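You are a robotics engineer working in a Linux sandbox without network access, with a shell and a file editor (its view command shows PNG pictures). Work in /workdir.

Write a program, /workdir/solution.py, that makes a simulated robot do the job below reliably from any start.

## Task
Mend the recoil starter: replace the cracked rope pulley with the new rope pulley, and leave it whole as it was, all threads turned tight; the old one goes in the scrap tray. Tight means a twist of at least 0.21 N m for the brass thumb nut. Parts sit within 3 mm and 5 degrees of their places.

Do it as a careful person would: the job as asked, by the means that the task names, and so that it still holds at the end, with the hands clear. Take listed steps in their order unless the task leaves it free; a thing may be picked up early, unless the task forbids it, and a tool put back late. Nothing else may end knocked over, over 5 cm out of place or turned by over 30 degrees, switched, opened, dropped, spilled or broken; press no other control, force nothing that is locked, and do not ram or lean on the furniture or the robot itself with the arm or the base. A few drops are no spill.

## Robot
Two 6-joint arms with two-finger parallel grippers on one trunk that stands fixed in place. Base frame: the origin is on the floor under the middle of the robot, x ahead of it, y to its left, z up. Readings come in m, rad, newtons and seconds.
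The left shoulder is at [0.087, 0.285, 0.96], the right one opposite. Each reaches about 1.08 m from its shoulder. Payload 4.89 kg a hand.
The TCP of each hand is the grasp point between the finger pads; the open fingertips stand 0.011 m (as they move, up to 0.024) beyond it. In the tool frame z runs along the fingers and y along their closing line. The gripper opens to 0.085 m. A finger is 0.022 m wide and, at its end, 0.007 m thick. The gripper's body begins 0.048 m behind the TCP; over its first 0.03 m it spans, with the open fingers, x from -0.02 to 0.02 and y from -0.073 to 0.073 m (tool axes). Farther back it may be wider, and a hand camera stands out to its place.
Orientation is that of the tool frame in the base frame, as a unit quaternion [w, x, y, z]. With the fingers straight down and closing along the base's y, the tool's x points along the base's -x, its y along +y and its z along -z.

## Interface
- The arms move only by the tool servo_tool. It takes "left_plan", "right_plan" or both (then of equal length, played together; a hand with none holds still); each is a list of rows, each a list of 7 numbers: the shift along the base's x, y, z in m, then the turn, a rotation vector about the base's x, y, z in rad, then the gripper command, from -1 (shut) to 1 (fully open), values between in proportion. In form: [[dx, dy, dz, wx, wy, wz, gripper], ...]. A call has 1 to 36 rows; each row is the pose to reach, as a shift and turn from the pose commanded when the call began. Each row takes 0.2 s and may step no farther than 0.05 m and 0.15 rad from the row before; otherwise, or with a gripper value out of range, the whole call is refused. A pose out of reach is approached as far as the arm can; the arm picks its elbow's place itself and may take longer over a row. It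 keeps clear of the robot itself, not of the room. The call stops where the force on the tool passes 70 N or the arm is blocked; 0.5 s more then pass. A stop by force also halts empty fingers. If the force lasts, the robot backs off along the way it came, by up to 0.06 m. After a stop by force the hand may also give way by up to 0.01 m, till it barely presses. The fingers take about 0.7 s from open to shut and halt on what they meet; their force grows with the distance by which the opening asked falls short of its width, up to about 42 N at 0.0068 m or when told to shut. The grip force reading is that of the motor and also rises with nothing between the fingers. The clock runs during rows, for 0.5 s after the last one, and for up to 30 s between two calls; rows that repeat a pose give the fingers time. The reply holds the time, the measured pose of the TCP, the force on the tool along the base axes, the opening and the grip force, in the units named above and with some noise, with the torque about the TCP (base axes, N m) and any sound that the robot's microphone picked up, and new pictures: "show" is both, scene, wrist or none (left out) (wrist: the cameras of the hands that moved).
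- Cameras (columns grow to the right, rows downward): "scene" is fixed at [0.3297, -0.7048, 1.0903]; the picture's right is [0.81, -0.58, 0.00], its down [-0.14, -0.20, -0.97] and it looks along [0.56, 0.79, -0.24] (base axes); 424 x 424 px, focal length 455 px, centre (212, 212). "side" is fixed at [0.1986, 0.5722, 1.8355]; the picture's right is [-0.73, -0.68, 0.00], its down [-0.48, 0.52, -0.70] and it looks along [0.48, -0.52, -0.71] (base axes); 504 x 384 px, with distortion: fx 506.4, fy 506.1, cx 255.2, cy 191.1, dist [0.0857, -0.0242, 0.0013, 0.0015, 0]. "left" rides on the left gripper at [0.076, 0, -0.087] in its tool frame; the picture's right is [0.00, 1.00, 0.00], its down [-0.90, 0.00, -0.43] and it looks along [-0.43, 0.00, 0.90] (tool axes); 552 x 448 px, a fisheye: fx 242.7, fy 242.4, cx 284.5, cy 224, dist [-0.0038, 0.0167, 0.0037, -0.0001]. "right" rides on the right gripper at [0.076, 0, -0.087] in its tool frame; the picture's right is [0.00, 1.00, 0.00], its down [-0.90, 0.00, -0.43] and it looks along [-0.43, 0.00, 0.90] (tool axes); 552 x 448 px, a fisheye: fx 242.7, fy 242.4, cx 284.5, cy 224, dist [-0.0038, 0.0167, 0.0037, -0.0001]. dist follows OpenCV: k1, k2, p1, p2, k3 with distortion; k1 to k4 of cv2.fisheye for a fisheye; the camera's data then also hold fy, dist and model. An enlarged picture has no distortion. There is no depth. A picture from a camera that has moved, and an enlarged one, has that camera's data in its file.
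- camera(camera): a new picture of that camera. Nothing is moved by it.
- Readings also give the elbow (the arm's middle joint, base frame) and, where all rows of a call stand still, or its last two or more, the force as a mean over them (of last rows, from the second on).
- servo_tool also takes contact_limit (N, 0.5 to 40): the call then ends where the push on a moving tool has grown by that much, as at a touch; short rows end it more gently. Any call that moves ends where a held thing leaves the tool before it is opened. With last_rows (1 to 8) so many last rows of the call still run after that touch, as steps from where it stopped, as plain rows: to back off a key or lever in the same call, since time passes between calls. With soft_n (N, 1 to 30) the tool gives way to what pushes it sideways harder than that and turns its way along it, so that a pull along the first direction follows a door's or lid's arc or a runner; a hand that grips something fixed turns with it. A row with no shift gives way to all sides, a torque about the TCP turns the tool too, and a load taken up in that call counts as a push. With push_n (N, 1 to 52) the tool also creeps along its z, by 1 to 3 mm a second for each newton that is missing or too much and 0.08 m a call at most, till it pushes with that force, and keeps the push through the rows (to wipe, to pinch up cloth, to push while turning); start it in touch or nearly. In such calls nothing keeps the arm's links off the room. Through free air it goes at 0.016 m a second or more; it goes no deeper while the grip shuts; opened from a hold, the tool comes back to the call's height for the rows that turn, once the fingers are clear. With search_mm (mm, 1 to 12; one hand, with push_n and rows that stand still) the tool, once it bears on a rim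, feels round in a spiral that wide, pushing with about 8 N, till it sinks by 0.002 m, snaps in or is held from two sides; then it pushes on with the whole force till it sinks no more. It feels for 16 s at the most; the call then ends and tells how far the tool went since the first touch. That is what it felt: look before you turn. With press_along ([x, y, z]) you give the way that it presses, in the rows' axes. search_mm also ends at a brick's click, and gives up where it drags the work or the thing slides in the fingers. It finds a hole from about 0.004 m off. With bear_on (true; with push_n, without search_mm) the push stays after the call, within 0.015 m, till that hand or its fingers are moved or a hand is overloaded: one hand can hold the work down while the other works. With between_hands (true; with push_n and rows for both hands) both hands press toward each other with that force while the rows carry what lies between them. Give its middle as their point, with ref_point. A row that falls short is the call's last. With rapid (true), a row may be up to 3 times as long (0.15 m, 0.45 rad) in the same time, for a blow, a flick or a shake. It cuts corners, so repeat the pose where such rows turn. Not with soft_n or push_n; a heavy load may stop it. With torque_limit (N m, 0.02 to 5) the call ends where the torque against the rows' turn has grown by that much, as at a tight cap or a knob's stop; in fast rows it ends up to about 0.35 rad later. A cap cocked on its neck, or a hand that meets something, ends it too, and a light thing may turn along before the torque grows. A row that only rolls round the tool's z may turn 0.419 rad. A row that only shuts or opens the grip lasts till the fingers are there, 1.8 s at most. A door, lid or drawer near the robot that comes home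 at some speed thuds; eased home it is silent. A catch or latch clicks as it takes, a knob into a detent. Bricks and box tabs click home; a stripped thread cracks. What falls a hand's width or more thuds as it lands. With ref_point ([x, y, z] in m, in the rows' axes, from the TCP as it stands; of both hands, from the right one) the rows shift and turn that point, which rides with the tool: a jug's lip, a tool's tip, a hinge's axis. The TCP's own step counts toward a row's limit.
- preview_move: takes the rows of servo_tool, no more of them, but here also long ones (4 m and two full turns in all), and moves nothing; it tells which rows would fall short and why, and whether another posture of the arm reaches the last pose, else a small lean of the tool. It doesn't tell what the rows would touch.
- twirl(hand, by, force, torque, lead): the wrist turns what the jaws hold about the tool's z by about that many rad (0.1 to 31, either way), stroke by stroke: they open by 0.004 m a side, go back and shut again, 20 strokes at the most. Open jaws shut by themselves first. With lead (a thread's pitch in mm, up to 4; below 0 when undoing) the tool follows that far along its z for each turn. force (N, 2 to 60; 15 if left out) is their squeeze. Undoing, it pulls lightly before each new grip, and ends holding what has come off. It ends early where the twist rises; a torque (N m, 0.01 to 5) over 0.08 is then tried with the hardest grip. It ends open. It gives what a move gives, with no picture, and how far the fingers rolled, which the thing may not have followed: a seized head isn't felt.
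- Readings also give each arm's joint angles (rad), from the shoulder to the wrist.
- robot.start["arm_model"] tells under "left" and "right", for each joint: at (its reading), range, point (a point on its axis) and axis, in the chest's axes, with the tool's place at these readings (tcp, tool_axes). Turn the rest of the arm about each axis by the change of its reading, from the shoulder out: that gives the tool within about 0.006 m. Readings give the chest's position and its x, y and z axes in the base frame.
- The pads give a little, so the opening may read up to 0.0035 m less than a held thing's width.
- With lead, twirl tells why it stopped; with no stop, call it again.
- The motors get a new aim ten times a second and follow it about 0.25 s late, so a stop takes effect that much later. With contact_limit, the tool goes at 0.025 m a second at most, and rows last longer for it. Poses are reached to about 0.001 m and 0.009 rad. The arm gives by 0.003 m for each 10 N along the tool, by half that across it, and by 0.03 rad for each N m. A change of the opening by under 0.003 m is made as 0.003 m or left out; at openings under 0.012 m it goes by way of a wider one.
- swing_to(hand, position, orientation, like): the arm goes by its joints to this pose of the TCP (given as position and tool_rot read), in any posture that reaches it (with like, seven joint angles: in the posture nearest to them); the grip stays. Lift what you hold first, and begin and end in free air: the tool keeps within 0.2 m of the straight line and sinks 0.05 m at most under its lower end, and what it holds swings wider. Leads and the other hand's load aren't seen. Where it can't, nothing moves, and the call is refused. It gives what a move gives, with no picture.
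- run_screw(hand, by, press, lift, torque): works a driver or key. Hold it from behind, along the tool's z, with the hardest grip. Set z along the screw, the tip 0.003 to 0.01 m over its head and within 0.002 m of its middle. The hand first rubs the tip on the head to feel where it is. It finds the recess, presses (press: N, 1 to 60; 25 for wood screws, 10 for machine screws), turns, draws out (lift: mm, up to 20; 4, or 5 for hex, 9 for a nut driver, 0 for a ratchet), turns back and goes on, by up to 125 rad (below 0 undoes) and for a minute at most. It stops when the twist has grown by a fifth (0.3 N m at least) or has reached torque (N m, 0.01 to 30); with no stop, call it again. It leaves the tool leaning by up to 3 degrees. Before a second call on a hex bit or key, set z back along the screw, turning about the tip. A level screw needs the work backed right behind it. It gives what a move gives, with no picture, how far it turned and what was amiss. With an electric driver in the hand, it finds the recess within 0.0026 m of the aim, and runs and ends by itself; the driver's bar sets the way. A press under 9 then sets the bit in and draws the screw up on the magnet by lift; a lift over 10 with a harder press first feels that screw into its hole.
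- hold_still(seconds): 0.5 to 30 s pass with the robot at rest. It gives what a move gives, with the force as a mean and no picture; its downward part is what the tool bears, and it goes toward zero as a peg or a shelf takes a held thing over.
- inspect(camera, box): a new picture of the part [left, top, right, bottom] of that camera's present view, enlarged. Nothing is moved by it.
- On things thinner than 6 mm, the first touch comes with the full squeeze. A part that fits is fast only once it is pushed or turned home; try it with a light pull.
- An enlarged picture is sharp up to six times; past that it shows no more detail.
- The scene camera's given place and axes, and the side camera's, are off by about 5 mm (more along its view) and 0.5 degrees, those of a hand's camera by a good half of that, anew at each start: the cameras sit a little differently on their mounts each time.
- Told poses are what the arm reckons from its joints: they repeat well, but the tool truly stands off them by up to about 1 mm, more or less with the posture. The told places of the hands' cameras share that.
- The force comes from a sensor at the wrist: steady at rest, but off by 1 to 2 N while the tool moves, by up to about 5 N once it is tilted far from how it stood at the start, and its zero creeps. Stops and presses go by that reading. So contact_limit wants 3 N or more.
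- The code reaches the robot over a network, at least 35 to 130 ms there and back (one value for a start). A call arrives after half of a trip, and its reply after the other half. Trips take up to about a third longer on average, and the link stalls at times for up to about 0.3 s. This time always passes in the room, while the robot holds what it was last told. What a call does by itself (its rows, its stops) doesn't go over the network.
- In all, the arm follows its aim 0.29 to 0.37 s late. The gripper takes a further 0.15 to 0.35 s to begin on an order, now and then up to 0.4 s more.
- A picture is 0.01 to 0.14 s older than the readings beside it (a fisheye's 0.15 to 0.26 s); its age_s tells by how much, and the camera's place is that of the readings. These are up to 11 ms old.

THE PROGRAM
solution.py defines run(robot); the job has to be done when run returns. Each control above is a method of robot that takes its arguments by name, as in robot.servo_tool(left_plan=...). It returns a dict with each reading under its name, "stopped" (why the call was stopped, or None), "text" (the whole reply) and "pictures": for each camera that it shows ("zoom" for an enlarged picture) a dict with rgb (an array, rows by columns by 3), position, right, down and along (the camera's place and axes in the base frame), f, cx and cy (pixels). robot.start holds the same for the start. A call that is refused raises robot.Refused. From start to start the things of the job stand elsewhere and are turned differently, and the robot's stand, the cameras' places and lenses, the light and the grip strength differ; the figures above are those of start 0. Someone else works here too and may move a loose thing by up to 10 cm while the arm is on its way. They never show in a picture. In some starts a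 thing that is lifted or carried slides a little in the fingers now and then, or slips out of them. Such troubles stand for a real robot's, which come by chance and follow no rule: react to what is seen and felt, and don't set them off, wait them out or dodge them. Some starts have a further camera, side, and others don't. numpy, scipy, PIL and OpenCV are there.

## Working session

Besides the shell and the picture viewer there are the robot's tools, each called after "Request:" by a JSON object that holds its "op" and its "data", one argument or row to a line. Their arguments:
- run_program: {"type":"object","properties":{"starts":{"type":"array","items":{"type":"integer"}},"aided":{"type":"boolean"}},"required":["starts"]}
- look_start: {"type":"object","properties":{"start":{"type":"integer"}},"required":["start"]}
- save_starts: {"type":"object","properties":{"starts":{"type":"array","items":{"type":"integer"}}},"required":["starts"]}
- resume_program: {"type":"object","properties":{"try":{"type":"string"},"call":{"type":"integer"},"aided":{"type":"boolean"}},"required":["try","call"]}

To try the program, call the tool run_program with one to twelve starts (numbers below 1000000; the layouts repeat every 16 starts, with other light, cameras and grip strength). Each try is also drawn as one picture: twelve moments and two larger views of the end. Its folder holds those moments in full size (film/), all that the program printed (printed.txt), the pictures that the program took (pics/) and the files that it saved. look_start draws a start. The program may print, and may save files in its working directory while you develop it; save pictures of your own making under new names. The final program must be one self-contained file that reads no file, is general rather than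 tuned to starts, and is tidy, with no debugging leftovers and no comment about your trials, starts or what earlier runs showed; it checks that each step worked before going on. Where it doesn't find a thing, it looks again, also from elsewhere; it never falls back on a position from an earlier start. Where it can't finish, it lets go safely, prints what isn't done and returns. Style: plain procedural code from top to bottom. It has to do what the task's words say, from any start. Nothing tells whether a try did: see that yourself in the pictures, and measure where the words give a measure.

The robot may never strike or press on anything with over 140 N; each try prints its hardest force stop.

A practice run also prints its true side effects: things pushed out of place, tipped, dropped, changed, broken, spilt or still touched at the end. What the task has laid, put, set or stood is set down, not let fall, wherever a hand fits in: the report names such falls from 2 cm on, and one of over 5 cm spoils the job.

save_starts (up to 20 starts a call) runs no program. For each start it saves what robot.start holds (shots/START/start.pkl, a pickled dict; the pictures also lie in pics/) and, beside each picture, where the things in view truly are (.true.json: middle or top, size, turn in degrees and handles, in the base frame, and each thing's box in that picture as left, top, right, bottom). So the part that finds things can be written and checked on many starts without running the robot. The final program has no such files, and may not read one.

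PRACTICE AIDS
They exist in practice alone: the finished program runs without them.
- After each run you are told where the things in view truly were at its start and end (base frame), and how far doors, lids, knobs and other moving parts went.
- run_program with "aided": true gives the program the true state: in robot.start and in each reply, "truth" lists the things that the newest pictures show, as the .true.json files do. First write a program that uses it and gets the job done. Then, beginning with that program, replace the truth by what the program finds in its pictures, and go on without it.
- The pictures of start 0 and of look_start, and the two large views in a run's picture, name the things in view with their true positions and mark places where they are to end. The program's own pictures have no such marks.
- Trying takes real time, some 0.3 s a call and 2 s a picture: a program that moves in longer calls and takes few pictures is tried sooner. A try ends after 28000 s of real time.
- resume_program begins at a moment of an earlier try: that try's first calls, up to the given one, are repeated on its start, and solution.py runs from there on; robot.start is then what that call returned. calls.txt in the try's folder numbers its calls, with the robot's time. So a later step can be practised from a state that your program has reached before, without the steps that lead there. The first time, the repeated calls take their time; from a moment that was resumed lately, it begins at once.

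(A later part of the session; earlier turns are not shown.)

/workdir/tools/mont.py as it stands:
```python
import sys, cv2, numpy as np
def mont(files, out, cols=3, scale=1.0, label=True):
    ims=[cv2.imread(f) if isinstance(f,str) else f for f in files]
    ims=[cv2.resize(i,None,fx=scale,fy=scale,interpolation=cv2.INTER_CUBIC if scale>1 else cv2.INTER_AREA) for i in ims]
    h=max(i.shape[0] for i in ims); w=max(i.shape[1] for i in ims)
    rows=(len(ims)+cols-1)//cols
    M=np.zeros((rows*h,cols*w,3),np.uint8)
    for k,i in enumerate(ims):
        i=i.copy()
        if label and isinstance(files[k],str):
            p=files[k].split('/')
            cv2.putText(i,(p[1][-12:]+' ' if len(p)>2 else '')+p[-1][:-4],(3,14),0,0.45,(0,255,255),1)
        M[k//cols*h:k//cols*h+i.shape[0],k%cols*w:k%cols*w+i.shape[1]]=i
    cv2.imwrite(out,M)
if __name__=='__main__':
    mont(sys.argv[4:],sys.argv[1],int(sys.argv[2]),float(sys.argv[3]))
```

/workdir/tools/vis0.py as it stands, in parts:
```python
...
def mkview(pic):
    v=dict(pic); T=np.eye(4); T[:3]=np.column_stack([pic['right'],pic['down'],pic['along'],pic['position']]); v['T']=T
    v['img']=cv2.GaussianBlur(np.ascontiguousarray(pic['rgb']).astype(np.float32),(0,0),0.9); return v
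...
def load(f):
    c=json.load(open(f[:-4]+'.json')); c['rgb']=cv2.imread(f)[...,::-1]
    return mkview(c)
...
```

View /workdir/tmp/a.png

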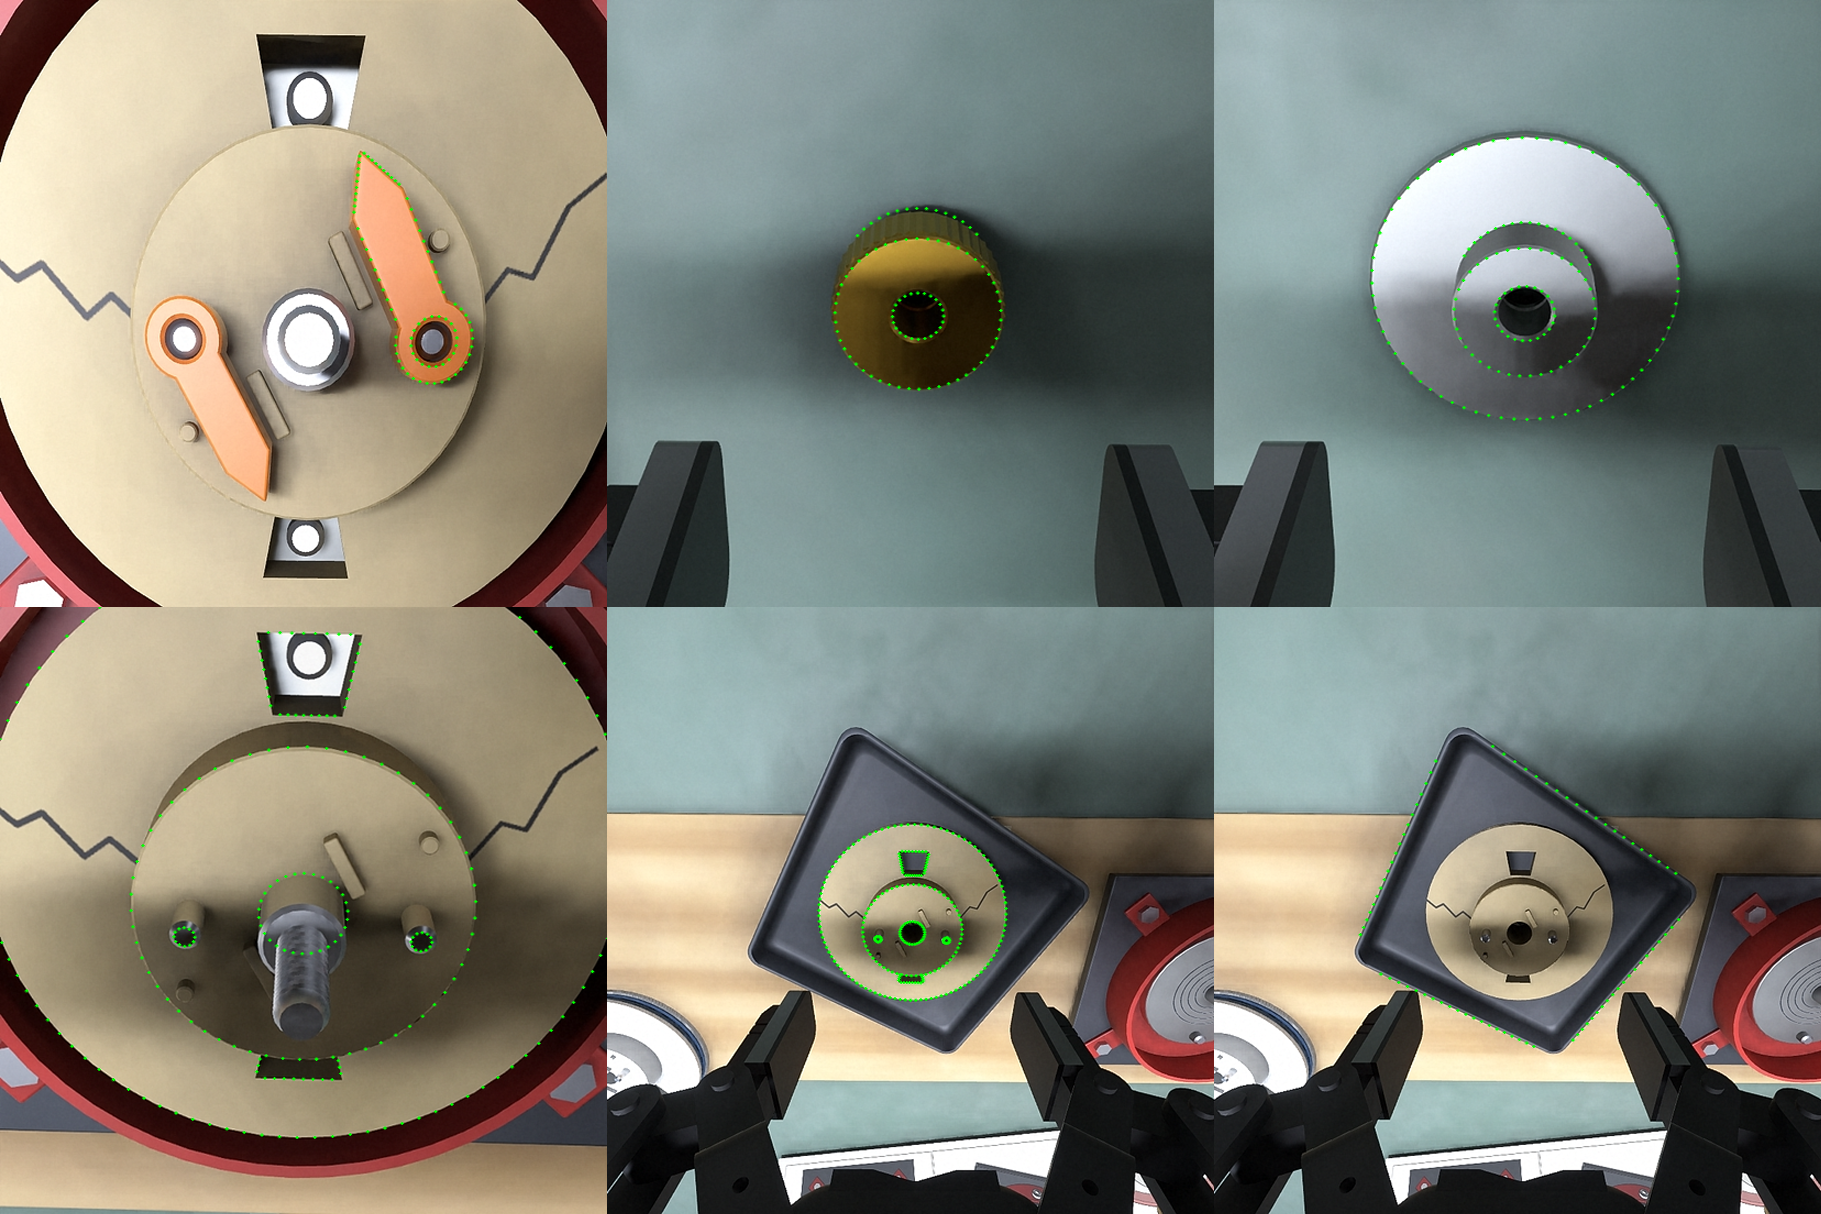

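```bash
cd /workdir; cat > dev/p1.py <<'EOF'
"""Replace the cracked rope pulley of a recoil starter.

The left hand strips the starter (thumb nut, friction plate, two pawls), lays the cracked
pulley in the scrap tray, fits the new pulley and builds the starter up again. A pulley that
one hand cannot carry all the way changes hands on a bare spot of the bench. Things are found
by fitting their edges in the pictures of the hand cameras. Poses are 4 x 4 matrices in the
base frame; a thing's own frame has its origin in the middle of its foot and z up.
"""
from types import SimpleNamespace

import cv2
import numpy as np
from numpy.linalg import inv, norm
from scipy.optimize import least_squares
from scipy.spatial.transform import Rotation

MM = 0.001
DEG = np.pi / 180


class Trouble(Exception):
    """A step did not go as it should."""


# ---------------------------------------------------------------- poses

def frame(position=(0, 0, 0), turn=(0, 0, 0)):
    pose = np.eye(4)
    pose[:3, :3] = Rotation.from_rotvec(turn).as_matrix()
    pose[:3, 3] = position
    return pose


def upright(position, yaw=0.0):
    return frame(position, (0, 0, yaw))


def raised(pose, height):
    return frame((0, 0, height)) @ pose


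def apply(pose, points):
    return points @ pose[:3, :3].T + pose[:3, 3]


def turn_of(pose):
    return Rotation.from_matrix(pose[:3, :3]).as_rotvec()


def yaw_of(pose):
    return np.arctan2(-pose[0, 1], pose[1, 1])


def tilt_of(pose):
    return np.arccos(np.clip(pose[2, 2], -1, 1))


def apart(a, b):
    """Level distance between two poses."""
    return norm(a[:2, 3] - b[:2, 3])


def wrap(angle, period=2 * np.pi):
    return (angle + period / 2) % period - period / 2


# ---------------------------------------------------------------- shapes (drawn in mm)
# An edge point is (x, y, z, tangent x, tangent y, foot). Outlines run anticlockwise. The foot
# of a wall shows only from the side that the wall faces. A solid is an upright cylinder
# (radius, bottom, top) on the thing's axis that hides what lies behind it.

def ring(radius, z, centre=(0, 0), foot=0):
    angle = np.linspace(0, 2 * np.pi, int(12 * np.sqrt(radius)), endpoint=False)
    cos, sin = np.cos(angle), np.sin(angle)
    return np.column_stack([(centre[0] + radius * cos) * MM, (centre[1] + radius * sin) * MM,
                            np.full_like(angle, z * MM), -sin, cos, np.full_like(angle, foot)])


def outline(corners, z, spacing, foot=0):
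    points = []
    for start, end in zip(np.array(corners), np.roll(corners, -1, axis=0)):
        length = norm(end - start)
        count = max(1, int(length / spacing))
        for share in (np.arange(count) + 1) / (count + 1):
            x, y = start + share * (end - start)
            points.append([x * MM, y * MM, z * MM, *(end - start) / length, foot])
    return np.array(points)


def rectangle(x, y):
    return [(x, y), (-x, y), (-x, -y), (x, -y)]


def make_shape(edges, solids, face, warmth, period=0.0, **sizes):
    """face: points of even colour; warmth: range of (red - blue) / (red + blue) there;
    period: turn after which it looks the same (0 if round)."""
    edges = np.vstack(edges)
    return SimpleNamespace(edges=edges, solids=np.reshape(solids, (-1, 3)) * MM, face=face[:, :3],
                           warmth=warmth, period=period, radius=norm(edges[:, :2], axis=1).max(),
                           height=edges[:, 2].max(), **{k: v * MM for k, v in sizes.items()})


WINDOW = np.array([(30, -5.95), (43.6, -8.65), (43.6, 8.65), (30, 5.95)])
PIN_OFFSET = 19
PULLEY_EDGES = [ring(58, 15), outline(WINDOW, 15, 1.5), outline(-WINDOW, 15, 1.5),
                ring(29, 15, foot=1), ring(28.9, 30.5), ring(7.2, 30.7),
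                ring(1.7, 40, (0, PIN_OFFSET)), ring(1.7, 40, (0, -PIN_OFFSET))]
PULLEY_SOLIDS = [(58, 0, 14), (29, 15, 30)]
PAWL_BORE = -10.5
PAWL_OUTLINE = [(9.5, -3.95), (16.3, -0.5), (9.5, 3.95)] + [
    (PAWL_BORE + 5.8 * np.cos(a), 5.8 * np.sin(a)) for a in np.linspace(43, 317, 21) * DEG]

# width: across the grip; opening: of the fingers on the way to it; grip: height of their tips.
NEW_PULLEY = make_shape(PULLEY_EDGES, PULLEY_SOLIDS, ring(50, 15), (-0.2, 0.11), np.pi,
                        width=57, opening=80, grip=19)
OLD_PULLEY = make_shape(PULLEY_EDGES, PULLEY_SOLIDS, ring(50, 15), (0.11, 0.45), np.pi,
                        width=57, opening=80, grip=19)
PAWL = make_shape([outline(PAWL_OUTLINE, 10.7, 1), outline(PAWL_OUTLINE, 0.2, 2, foot=1),
                   ring(3.45, 10.7, (PAWL_BORE, 0))],
                  [], outline(rectangle(5, 2), 10.7, 1), (0.25, 1), 2 * np.pi,
                  width=32.6, opening=44, grip=2.5)
PLATE = make_shape([ring(26.55, 3), ring(11.9, 3, foot=1), ring(11.6, 14), ring(4.9, 14)],
                   [(12, 3, 13)], ring(20, 3), (-0.25, 0.2), width=24, opening=42, grip=4.5)
NUT = make_shape([ring(13.6, 15), ring(13.6, 0, foot=1), ring(4.3, 15)],
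                 [(14, 0, 14)], ring(9, 15), (0.3, 1), width=27.5, opening=44, grip=2.5)
HOUSING = make_shape([outline(rectangle(78, 85), 9, 6), ring(68, 36), ring(64.9, 36)],
                     [(68, 9, 33)], ring(66.5, 36), (0.08, 1), np.pi)
TRAY = make_shape([outline(rectangle(79.6, 74.3), 26, 6)], [],
                  outline(rectangle(55, 50), 4, 10), (-0.4, 0.1), np.pi)

# Seats in the housing's frame; the pawls' in the pulley's.
PULLEY_SEAT = frame((0, 0, 20 * MM))
PLATE_SEAT = frame((0, 0, 63 * MM))
NUT_SEAT = frame((0, 0, 77 * MM))
PAWL_SEATS = [upright((0, 0, 0), side) @ upright((0, -PIN_OFFSET * MM, 31 * MM), 28 * DEG)
              @ frame((-PAWL_BORE * MM, 0, 0)) for side in (np.pi, 0)]
STUD_TOP = 86 * MM
BOARD_THICKNESS = 6 * MM
TRAY_FLOOR = 4 * MM

STARTER = SimpleNamespace(**vars(HOUSING))
STARTER.edges = np.vstack([HOUSING.edges] + [
    shape.edges + [0, 0, seat[2, 3], 0, 0, 0]
    for shape, seat in ((OLD_PULLEY, PULLEY_SEAT), (PLATE, PLATE_SEAT), (NUT, NUT_SEAT))])
STARTER.solids = np.array([(68, 9, 33), (29, 35, 50), (27, 63, 65), (12, 66, 77), (14, 77, 91)]) * MM
STARTER.height = NUT_SEAT[2, 3] + NUT.height


# ---------------------------------------------------------------- seeing

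FREE = np.array([5 * MM] * 3 + [5 * DEG] * 3)
FLAT = FREE * [1, 1, 0, 0, 0, 1]
LEAST_SCORE = 0.45


def finger_reach(width):
    """How far the fingertips stand beyond the TCP at this opening."""
    return np.sqrt(0.0575 ** 2 - (width / 2 - 0.0055) ** 2) - 0.033


def project(lens, camera, points):
    local = (points - camera[:3, 3]) @ camera[:3, :3]
    if lens.get("model") == "fisheye":
        radius = np.hypot(local[..., 0], local[..., 1]) + 1e-9
        angle = np.arctan2(radius, local[..., 2])
        scale = angle * np.polyval([*lens["dist"][::-1], 1], angle ** 2) / radius
    else:
        scale = 1 / np.maximum(local[..., 2], 1e-3)
    focal = [lens["f"], lens.get("fy", lens["f"])]
    return local[..., :2] * scale[..., None] * focal + [lens["cx"], lens["cy"]]


def sample(image, pixels):
    grid = (pixels.reshape(len(pixels), -1, 2) - 0.5).astype(np.float32)
    values = cv2.remap(image, grid, None, cv2.INTER_LINEAR, borderMode=cv2.BORDER_REPLICATE)
    return values.reshape(*pixels.shape[:-1], -1)


def colours(view, points):
    return sample(view.image, project(view.lens, view.camera, points))


def edge_field(image):
    """Per pixel a complex number: size 0 to 1 for the edge's strength, angle twice its direction."""
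    image = cv2.GaussianBlur(np.log(image + 20), (0, 0), 0.8)
    along = (cv2.Sobel(image, -1, 0, 1) - 1j * cv2.Sobel(image, -1, 1, 0)) / 8
    return (along ** 2).sum(-1) / ((abs(along) ** 2).sum(-1) + 0.0006)


def make_view(hand, picture):
    camera = np.eye(4)
    camera[:3] = np.column_stack([picture[key] for key in ("right", "down", "along", "position")])
    image = cv2.GaussianBlur(np.ascontiguousarray(picture["rgb"], np.float32), (0, 0), 0.9)
    return SimpleNamespace(lens=picture, camera=camera @ hand.correction, image=image,
                           field=edge_field(image), tool=hand.pose, width=hand.width,
                           held=hand.held and (hand.held.shape, hand.pose @ hand.hold))


def behind_solids(shape, pose, points, eye):
    points, eye = apply(inv(pose), points), apply(inv(pose), eye)
    slope = (eye - points)[:, :2] / np.maximum(eye[2] - points[:, 2:], 1e-3)
    nearest = -(points[:, :2] * slope).sum(1) / ((slope ** 2).sum(1) + 1e-9)
    hidden = np.zeros(len(points), bool)
    for radius, bottom, top in shape.solids:
        rise = np.clip(nearest, np.maximum(bottom - points[:, 2], 0), top - points[:, 2])
        passing = norm(points[:, :2] + rise[:, None] * slope, axis=1)
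        hidden |= (points[:, 2] < top) & (passing < radius - 0.5 * MM)
    return hidden


def in_sight(view, points):
    """Which points lie in the picture and not behind the gripper."""
    pixels = project(view.lens, view.camera, points)
    seen = ((pixels > 5) & (pixels < np.array(view.image.shape[1::-1]) - 5)).all(-1)
    local, eye = apply(inv(view.tool), points), apply(inv(view.tool), view.camera[:3, 3])
    for x in (0.011, 0, -0.011):
        share = (x - eye[0]) / np.minimum(local[..., 0] - eye[0], -1e-6)
        y, z = (eye[k] + share * (local[..., k] - eye[k]) for k in (1, 2))
        finger = (abs(y) > view.width / 2) & (abs(y) < view.width / 2 + 0.008 + 0.6 * (0.02 - z))
        seen &= ~((share < 1) & (z < finger_reach(view.width) + MM) & (finger | (z < -0.03)))
    return seen


def visible_edges(view, shape, pose):
    eye = view.camera[:3, 3]
    points = apply(pose, shape.edges[:, :3])
    toward = apply(inv(pose), eye)[:2] - shape.edges[:, :2]
    facing = toward[:, 0] * shape.edges[:, 4] - toward[:, 1] * shape.edges[:, 3] > 0.02
    seen = in_sight(view, points) & (facing | (shape.edges[:, 5] == 0))
    seen &= ~behind_solids(shape, pose, points, eye)
    if view.held and view.held[0] is not shape:
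        seen &= ~behind_solids(*view.held, points, eye)
    return shape.edges[seen]


def draw_edges(view, edges, pose):
    """Where these edge points fall in the picture, and their directions there."""
    points = apply(pose, edges[:, :3])
    pixels = project(view.lens, view.camera, points)
    along = project(view.lens, view.camera, points + 1e-4 * edges[:, 3:5] @ pose[:3, :2].T) - pixels
    return pixels, along / norm(along, axis=1, keepdims=True)


def score(view, shape, pose):
    """How well the picture shows the shape at this pose: about 0 for not at all, 1 at most."""
    edges = visible_edges(view, shape, pose)
    if len(edges) < len(shape.edges) / 5:
        return 0.0
    red, _, blue = colours(view, apply(pose, shape.face)).T
    warmth = np.median((red - blue) / (red + blue + 5))
    if not shape.warmth[0] <= warmth <= shape.warmth[1]:
        return 0.0
    pixels, along = draw_edges(view, edges, pose)
    field = view.field[pixels[:, 1].astype(int), pixels[:, 0].astype(int)]
    return float((field * (along[:, 0] - 1j * along[:, 1]) ** 2).real.mean())


def match(view, shape, pose, reach):
    """Pair the shape's edge points with the picture's edges up to reach pixels beside them."""
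    edges = visible_edges(view, shape, pose)
    if len(edges) == 0:
        return None
    pixels, along = draw_edges(view, edges, pose)
    across = along[:, ::-1] * [-1, 1]
    steps = np.arange(-reach - 1.5, reach + 1.6, 0.5)
    lines = pixels[:, None] + steps[:, None] * across[:, None]
    profile = sum(sample(view.image, lines + k * along[:, None]) for k in (-2, 0, 2)) / 3
    slope = norm(profile[:, 2:] - profile[:, :-2], axis=2) / (profile.mean((1, 2))[:, None] + 20)
    before, middle, after, steps = slope[:, :-2], slope[:, 1:-1], slope[:, 2:], steps[2:-2]
    peaks = middle * ((middle > before) & (middle >= after))
    best = np.arange(len(edges)), (np.sqrt(peaks) * np.exp(-(steps / reach) ** 2)).argmax(1)
    bend = np.minimum(before[best] - 2 * middle[best] + after[best], -1e-9)
    offset = steps[best[1]] + np.clip(0.25 * (before[best] - after[best]) / bend, -0.5, 0.5)
    weight = (peaks[best] > 0.015) * np.sqrt(peaks[best] / (peaks[best] + 0.1))
    return view, edges[:, :3], pixels + offset[:, None] * across, across, weight


def solve(pairings, pose, leeway, tolerance, camera_leeway=np.zeros(6)):
    """The pose, and the correction of the camera, that bring paired edges together."""
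    def unpack(x):
        shift, correction = x[:6] * leeway, x[6:] * camera_leeway
        return pose @ frame(shift[:3], shift[3:]), frame(correction[:3], correction[3:])

    def misfit(x):
        placed, correction = unpack(x)
        terms = [x]
        for view, points, pixels, across, weight in pairings:
            drawn = project(view.lens, view.camera @ correction, apply(placed, points))
            off = ((drawn - pixels) * across).sum(1) / tolerance
            terms.append(weight * tolerance * np.sign(off) * np.sqrt(np.log1p(off ** 2)))
        return np.concatenate(terms)

    return unpack(least_squares(misfit, np.zeros(12), max_nfev=15).x)


def fit(view, shape, pose, leeway, reaches):
    for reach in reaches:
        pairing = match(view, shape, pose, reach)
        if pairing:
            pose, _ = solve([pairing], pose, leeway, reach / 4)
    return pose


def scan(view, shape, guess, spread, count):
    """The likeliest poses in the plane of the guess, up to spread from it."""
    step = min(shape.radius / 22, 2.5 * MM)
    inner, margin = int(spread / step) + 1, int(shape.radius / step) + 2
    axis = np.arange(-inner - margin, inner + margin + 1) * step
    x, y = np.meshgrid(axis, axis)
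    edges = shape.edges[shape.edges[:, 5] == 0][::2]
    fields = {}
    for z in np.unique(edges[:, 2]):
        points = apply(guess, np.dstack([x, y, np.full_like(x, z)]))
        fields[z] = (edge_field(colours(view, points)) * in_sight(view, points)).astype(np.complex64)
    size = 2 * inner + 1
    best, best_yaw = np.full((size, size), -np.inf), np.zeros((size, size))
    for yaw in np.arange(0, shape.period + 1e-6, 2 * step / shape.radius):
        spin = np.exp(1j * yaw)
        total = np.zeros((size, size), np.float32)
        for px, py, z, tx, ty, _ in edges:
            cell = complex(px, py) * spin / step
            row, column = margin + round(cell.imag), margin + round(cell.real)
            expected = complex(complex(tx, ty) * spin).conjugate() ** 2
            total += (fields[z][row:row + size, column:column + size] * expected).real
        best_yaw[total > best] = yaw
        best = np.maximum(best, total)
    poses = []
    for _ in range(count):
        row, column = np.unravel_index(best.argmax(), best.shape)
        poses.append(guess @ upright(((column - inner) * step, (row - inner) * step, 0),
                                     best_yaw[row, column]))
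        best[max(row - 6, 0):row + 7, max(column - 6, 0):column + 7] = -np.inf
    return poses


def locate(view, shape, guess, spread):
    """The shape's pose in the picture, or None. It keeps the guess's level if that agrees."""
    poses = [fit(view, shape, fit(view, shape, pose, FLAT, (10,)), FREE, (10, 6, 4, 2))
             for pose in scan(view, shape, guess, spread, 1 if spread < shape.radius else 5)]
    pose = max(poses, key=lambda pose: score(view, shape, pose))
    if score(view, shape, pose) < LEAST_SCORE:
        return None
    shift = inv(guess) @ pose
    if shape.period:
        yaw = wrap(yaw_of(shift), shape.period)
        shift = shift @ upright((0, 0, 0), yaw - yaw_of(shift))
    if abs(shift[2, 3]) < 1.5 * MM and tilt_of(shift) < 3 * DEG:
        return fit(view, shape, guess @ upright((*shift[:2, 3], 0), yaw_of(shift)), FLAT, (6, 3, 2))
    return guess @ shift
EOF
cat > tools/t.py <<'EOF'
import sys,pickle,json,time; sys.path[:0]=['dev','tools']
from p1 import *
from mont import mont
np.set_printoptions(suppress=True,precision=1,linewidth=170)
def qpose(p,q): return frame(p,Rotation.from_quat([*q[1:],q[0]]).as_rotvec())
def mkhand(l,corr=np.eye(4),width=0.085): return SimpleNamespace(pose=qpose(l['pos'],l['quat']),width=width,held=None,correction=corr)
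def show(T): return None if T is None else (T[:3,3]*1000).round(1).tolist()+['y%.1f t%.1f'%(yaw_of(T)/DEG,tilt_of(T)/DEG)]
def draw(v,shape,T,scale=1.0,im=None,col=(0,255,0)):
    if im is None: im=cv2.resize(np.ascontiguousarray(v.lens['rgb'][...,::-1]),None,fx=scale,fy=scale,interpolation=cv2.INTER_CUBIC)
    if T is not None:
        E=visible_edges(v,shape,T)
        for u in project(v.lens,v.camera,apply(T,E[:,:3])): cv2.circle(im,(int((u[0]*scale-0.5)*8),int((u[1]*scale-0.5)*8)),7,col,-1,cv2.LINE_AA,3)
    return im
def warm(v,shape,T):
    r,_,b=colours(v,apply(T,shape.face)).T; return float(np.median((r-b)/(r+b+5)))
EOF
cat > tmp/t1.py <<'EOF'
import sys; sys.path.insert(0,'tools')
from t import *
ims=[]
for s in (1,2,3,4,5,6,7,8,9,10,11,15):
    L=pickle.load(open(f'runs/012_start{s}/log.pkl','rb')); D={l['tag']:l for l in L}
    tr={t['name']:t for l in L[:2] for t in l['truth']}
    vl,vr=(make_view(mkhand(D[k]),D[k]['pic']) for k in('surveyleft','surveyright'))
    o=[];t0=time.time(); im={id(vl):None,id(vr):None}
    for v,shape,name,g in ((vl,STARTER,'starter housing',(0.85,0.2,0.746)),(vl,TRAY,'scrap tray',(0.85,0.1,0.746)),(vr,TRAY,'scrap tray',(0.85,-0.1,0.746)),(vr,NEW_PULLEY,'new rope pulley',(0.85,-0.2,0.746))):
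        T=locate(v,shape,frame(g),0.3)
        o.append('none' if T is None else '%s t%.0f s%.2f w%.2f'%((T[:3,3]-[*tr[name]['centre'][:2],0.746])*1000,tilt_of(T)/DEG,score(v,shape,T),warm(v,shape,T)))
        im[id(v)]=draw(v,shape,T,1,im[id(v)])
    print(s,' | '.join(o),'%.1fs'%(time.time()-t0))
    if s in(4,7): ims+=list(im.values())
mont(ims,'tmp/a.png',2)
EOF
export OMP_NUM_THREADS=1; python3 tmp/t1.py
```

```text
1 [-3.1 -1.2  0. ] t0 s0.82 w0.30 | [-13.5   8.    7.1] t3 s0.90 w-0.03 | [-12.5  -7.4   3.9] t1 s0.91 w-0.01 | [-1.   2.9 -5.6] t1 s0.64 w0.01 3.3s
2 [ 5.2  0.9 -2.5] t0 s0.82 w0.34 | [ 5.9  0.3 -5.2] t0 s0.95 w-0.05 | [0.2 6.5 0. ] t0 s0.94 w-0.07 | [-3.2  1.9  5.3] t0 s0.71 w-0.02 3.3s
3 [1.4 0.5 0. ] t0 s0.84 w0.30 | [ 3.7 -2.5 -5. ] t1 s0.95 w-0.07 | [-4.  -3.5 -2.5] t5 s0.93 w-0.01 | [ 1.8  0.  -1.5] t1 s0.65 w0.03 3.4s
4 [ 0.3 -5.9  5.3] t0 s0.83 w0.41 | [ 1.7 -6.8  1.7] t1 s0.96 w0.05 | [ 3.8 -6.2  0. ] t0 s0.93 w0.03 | [ 4.6 -1.5 -1.7] t0 s0.76 w0.03 3.3s
5 [-0.6  3.   4.6] t0 s0.84 w0.34 | [-3.4  7.6  6.2] t2 s0.93 w-0.04 | [-1.9 -6.8  0. ] t0 s0.90 w-0.03 | [ 1.9 -5.  -3.1] t0 s0.70 w-0.00 3.4s
6 [-1.4 -2.7  0. ] t0 s0.82 w0.35 | [-0.8 -3.9 -2.4] t0 s0.94 w-0.01 | [ 4.1 -1.8  0. ] t0 s0.92 w-0.03 | [ 4.7 -1.5  0. ] t0 s0.73 w0.00 3.3s
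7 [-1.8  3.9  4.2] t1 s0.85 w0.34 | [-9.9 21.8  3.2] t2 s0.84 w-0.00 | [ -9.3 -18.1   0.2] t10 s0.76 w-0.04 | [-1.1 -2.  -3.2] t0 s0.69 w-0.01 3.3s
8 [-1.4  1.1  0. ] t0 s0.85 w0.27 | [ 2.  -2.1 -6.7] t1 s0.96 w-0.11 | [ 0.6 -9.1  5.4] t2 s0.90 w-0.10 | [ 1.2 -1.   0. ] t0 s0.65 w-0.00 3.3s
9 [ 1.5  5.4 -2.8] t0 s0.82 w0.29 | [-3.  13.7  2.4] t2 s0.92 w-0.05 | [-2.4  2.9  2.1] t1 s0.95 w-0.06 | [-3.6  1.7  7.7] t0 s0.67 w-0.00 3.4s
10 [1.4 0.1 2.8] t0 s0.85 w0.31 | [-6.7  6.3  8.1] t3 s0.90 w-0.02 | [-13.7  -2.9   8.4] t2 s0.91 w-0.03 | [-4.8  1.3  2.7] t1 s0.72 w0.02 3.4s
11 [-6.1 -1.4  6.3] t0 s0.80 w0.33 | [-5.8 -3.7  0. ] t0 s0.97 w-0.01 | [-1.6  4.3  0. ] t0 s0.95 w0.00 | [-2.1  3.3  0. ] t0 s0.68 w0.03 3.5s
15 [ 4.5 -3.7 -7.8] t0 s0.82 w0.35 | [-7.4  7.5  1.5] t5 s0.91 w-0.04 | [-24.1  -9.1  17.8] t6 s0.82 w-0.06 | [-0.2  1.4  0. ] t0 s0.58 w-0.00 3.4s
```

```bash
cd /workdir; cat > tmp/t2.py <<'EOF'
import sys; sys.path.insert(0,'tools')
from t import *
ims=[]
for s in (1,2,4,7,9,15):
    L=pickle.load(open(f'runs/012_start{s}/log.pkl','rb')); D={l['tag']:l for l in L}
    vs=[make_view(mkhand(D[k]),D[k]['pic']) for k in('surveyleft','surveyright')]
    y,x=np.meshgrid(np.arange(0.7,-0.5,-0.003),np.arange(1.15,0.5,-0.003)); P=np.dstack([x,y,0*x+0.74])
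    G=[];C=[]
    for v in vs:
        c=colours(v,P); r,g,b=np.moveaxis(c,-1,0); m=in_sight(v,P)
        G.append(np.minimum(g-r,1e9)/(g+r+10)*m); C.append(c*m[...,None])
    rgb=np.where((y>0)[...,None],C[0],C[1])[...,::-1].astype(np.uint8)
    ims+=[np.ascontiguousarray(rgb)]+[cv2.applyColorMap(np.clip(g*1000+50,0,255).astype(np.uint8),cv2.COLORMAP_JET) for g in G]
mont(ims,'tmp/a.png',3,1.3)
EOF
export OMP_NUM_THREADS=1; python3 tmp/t2.py
```

```text
(no output)
```

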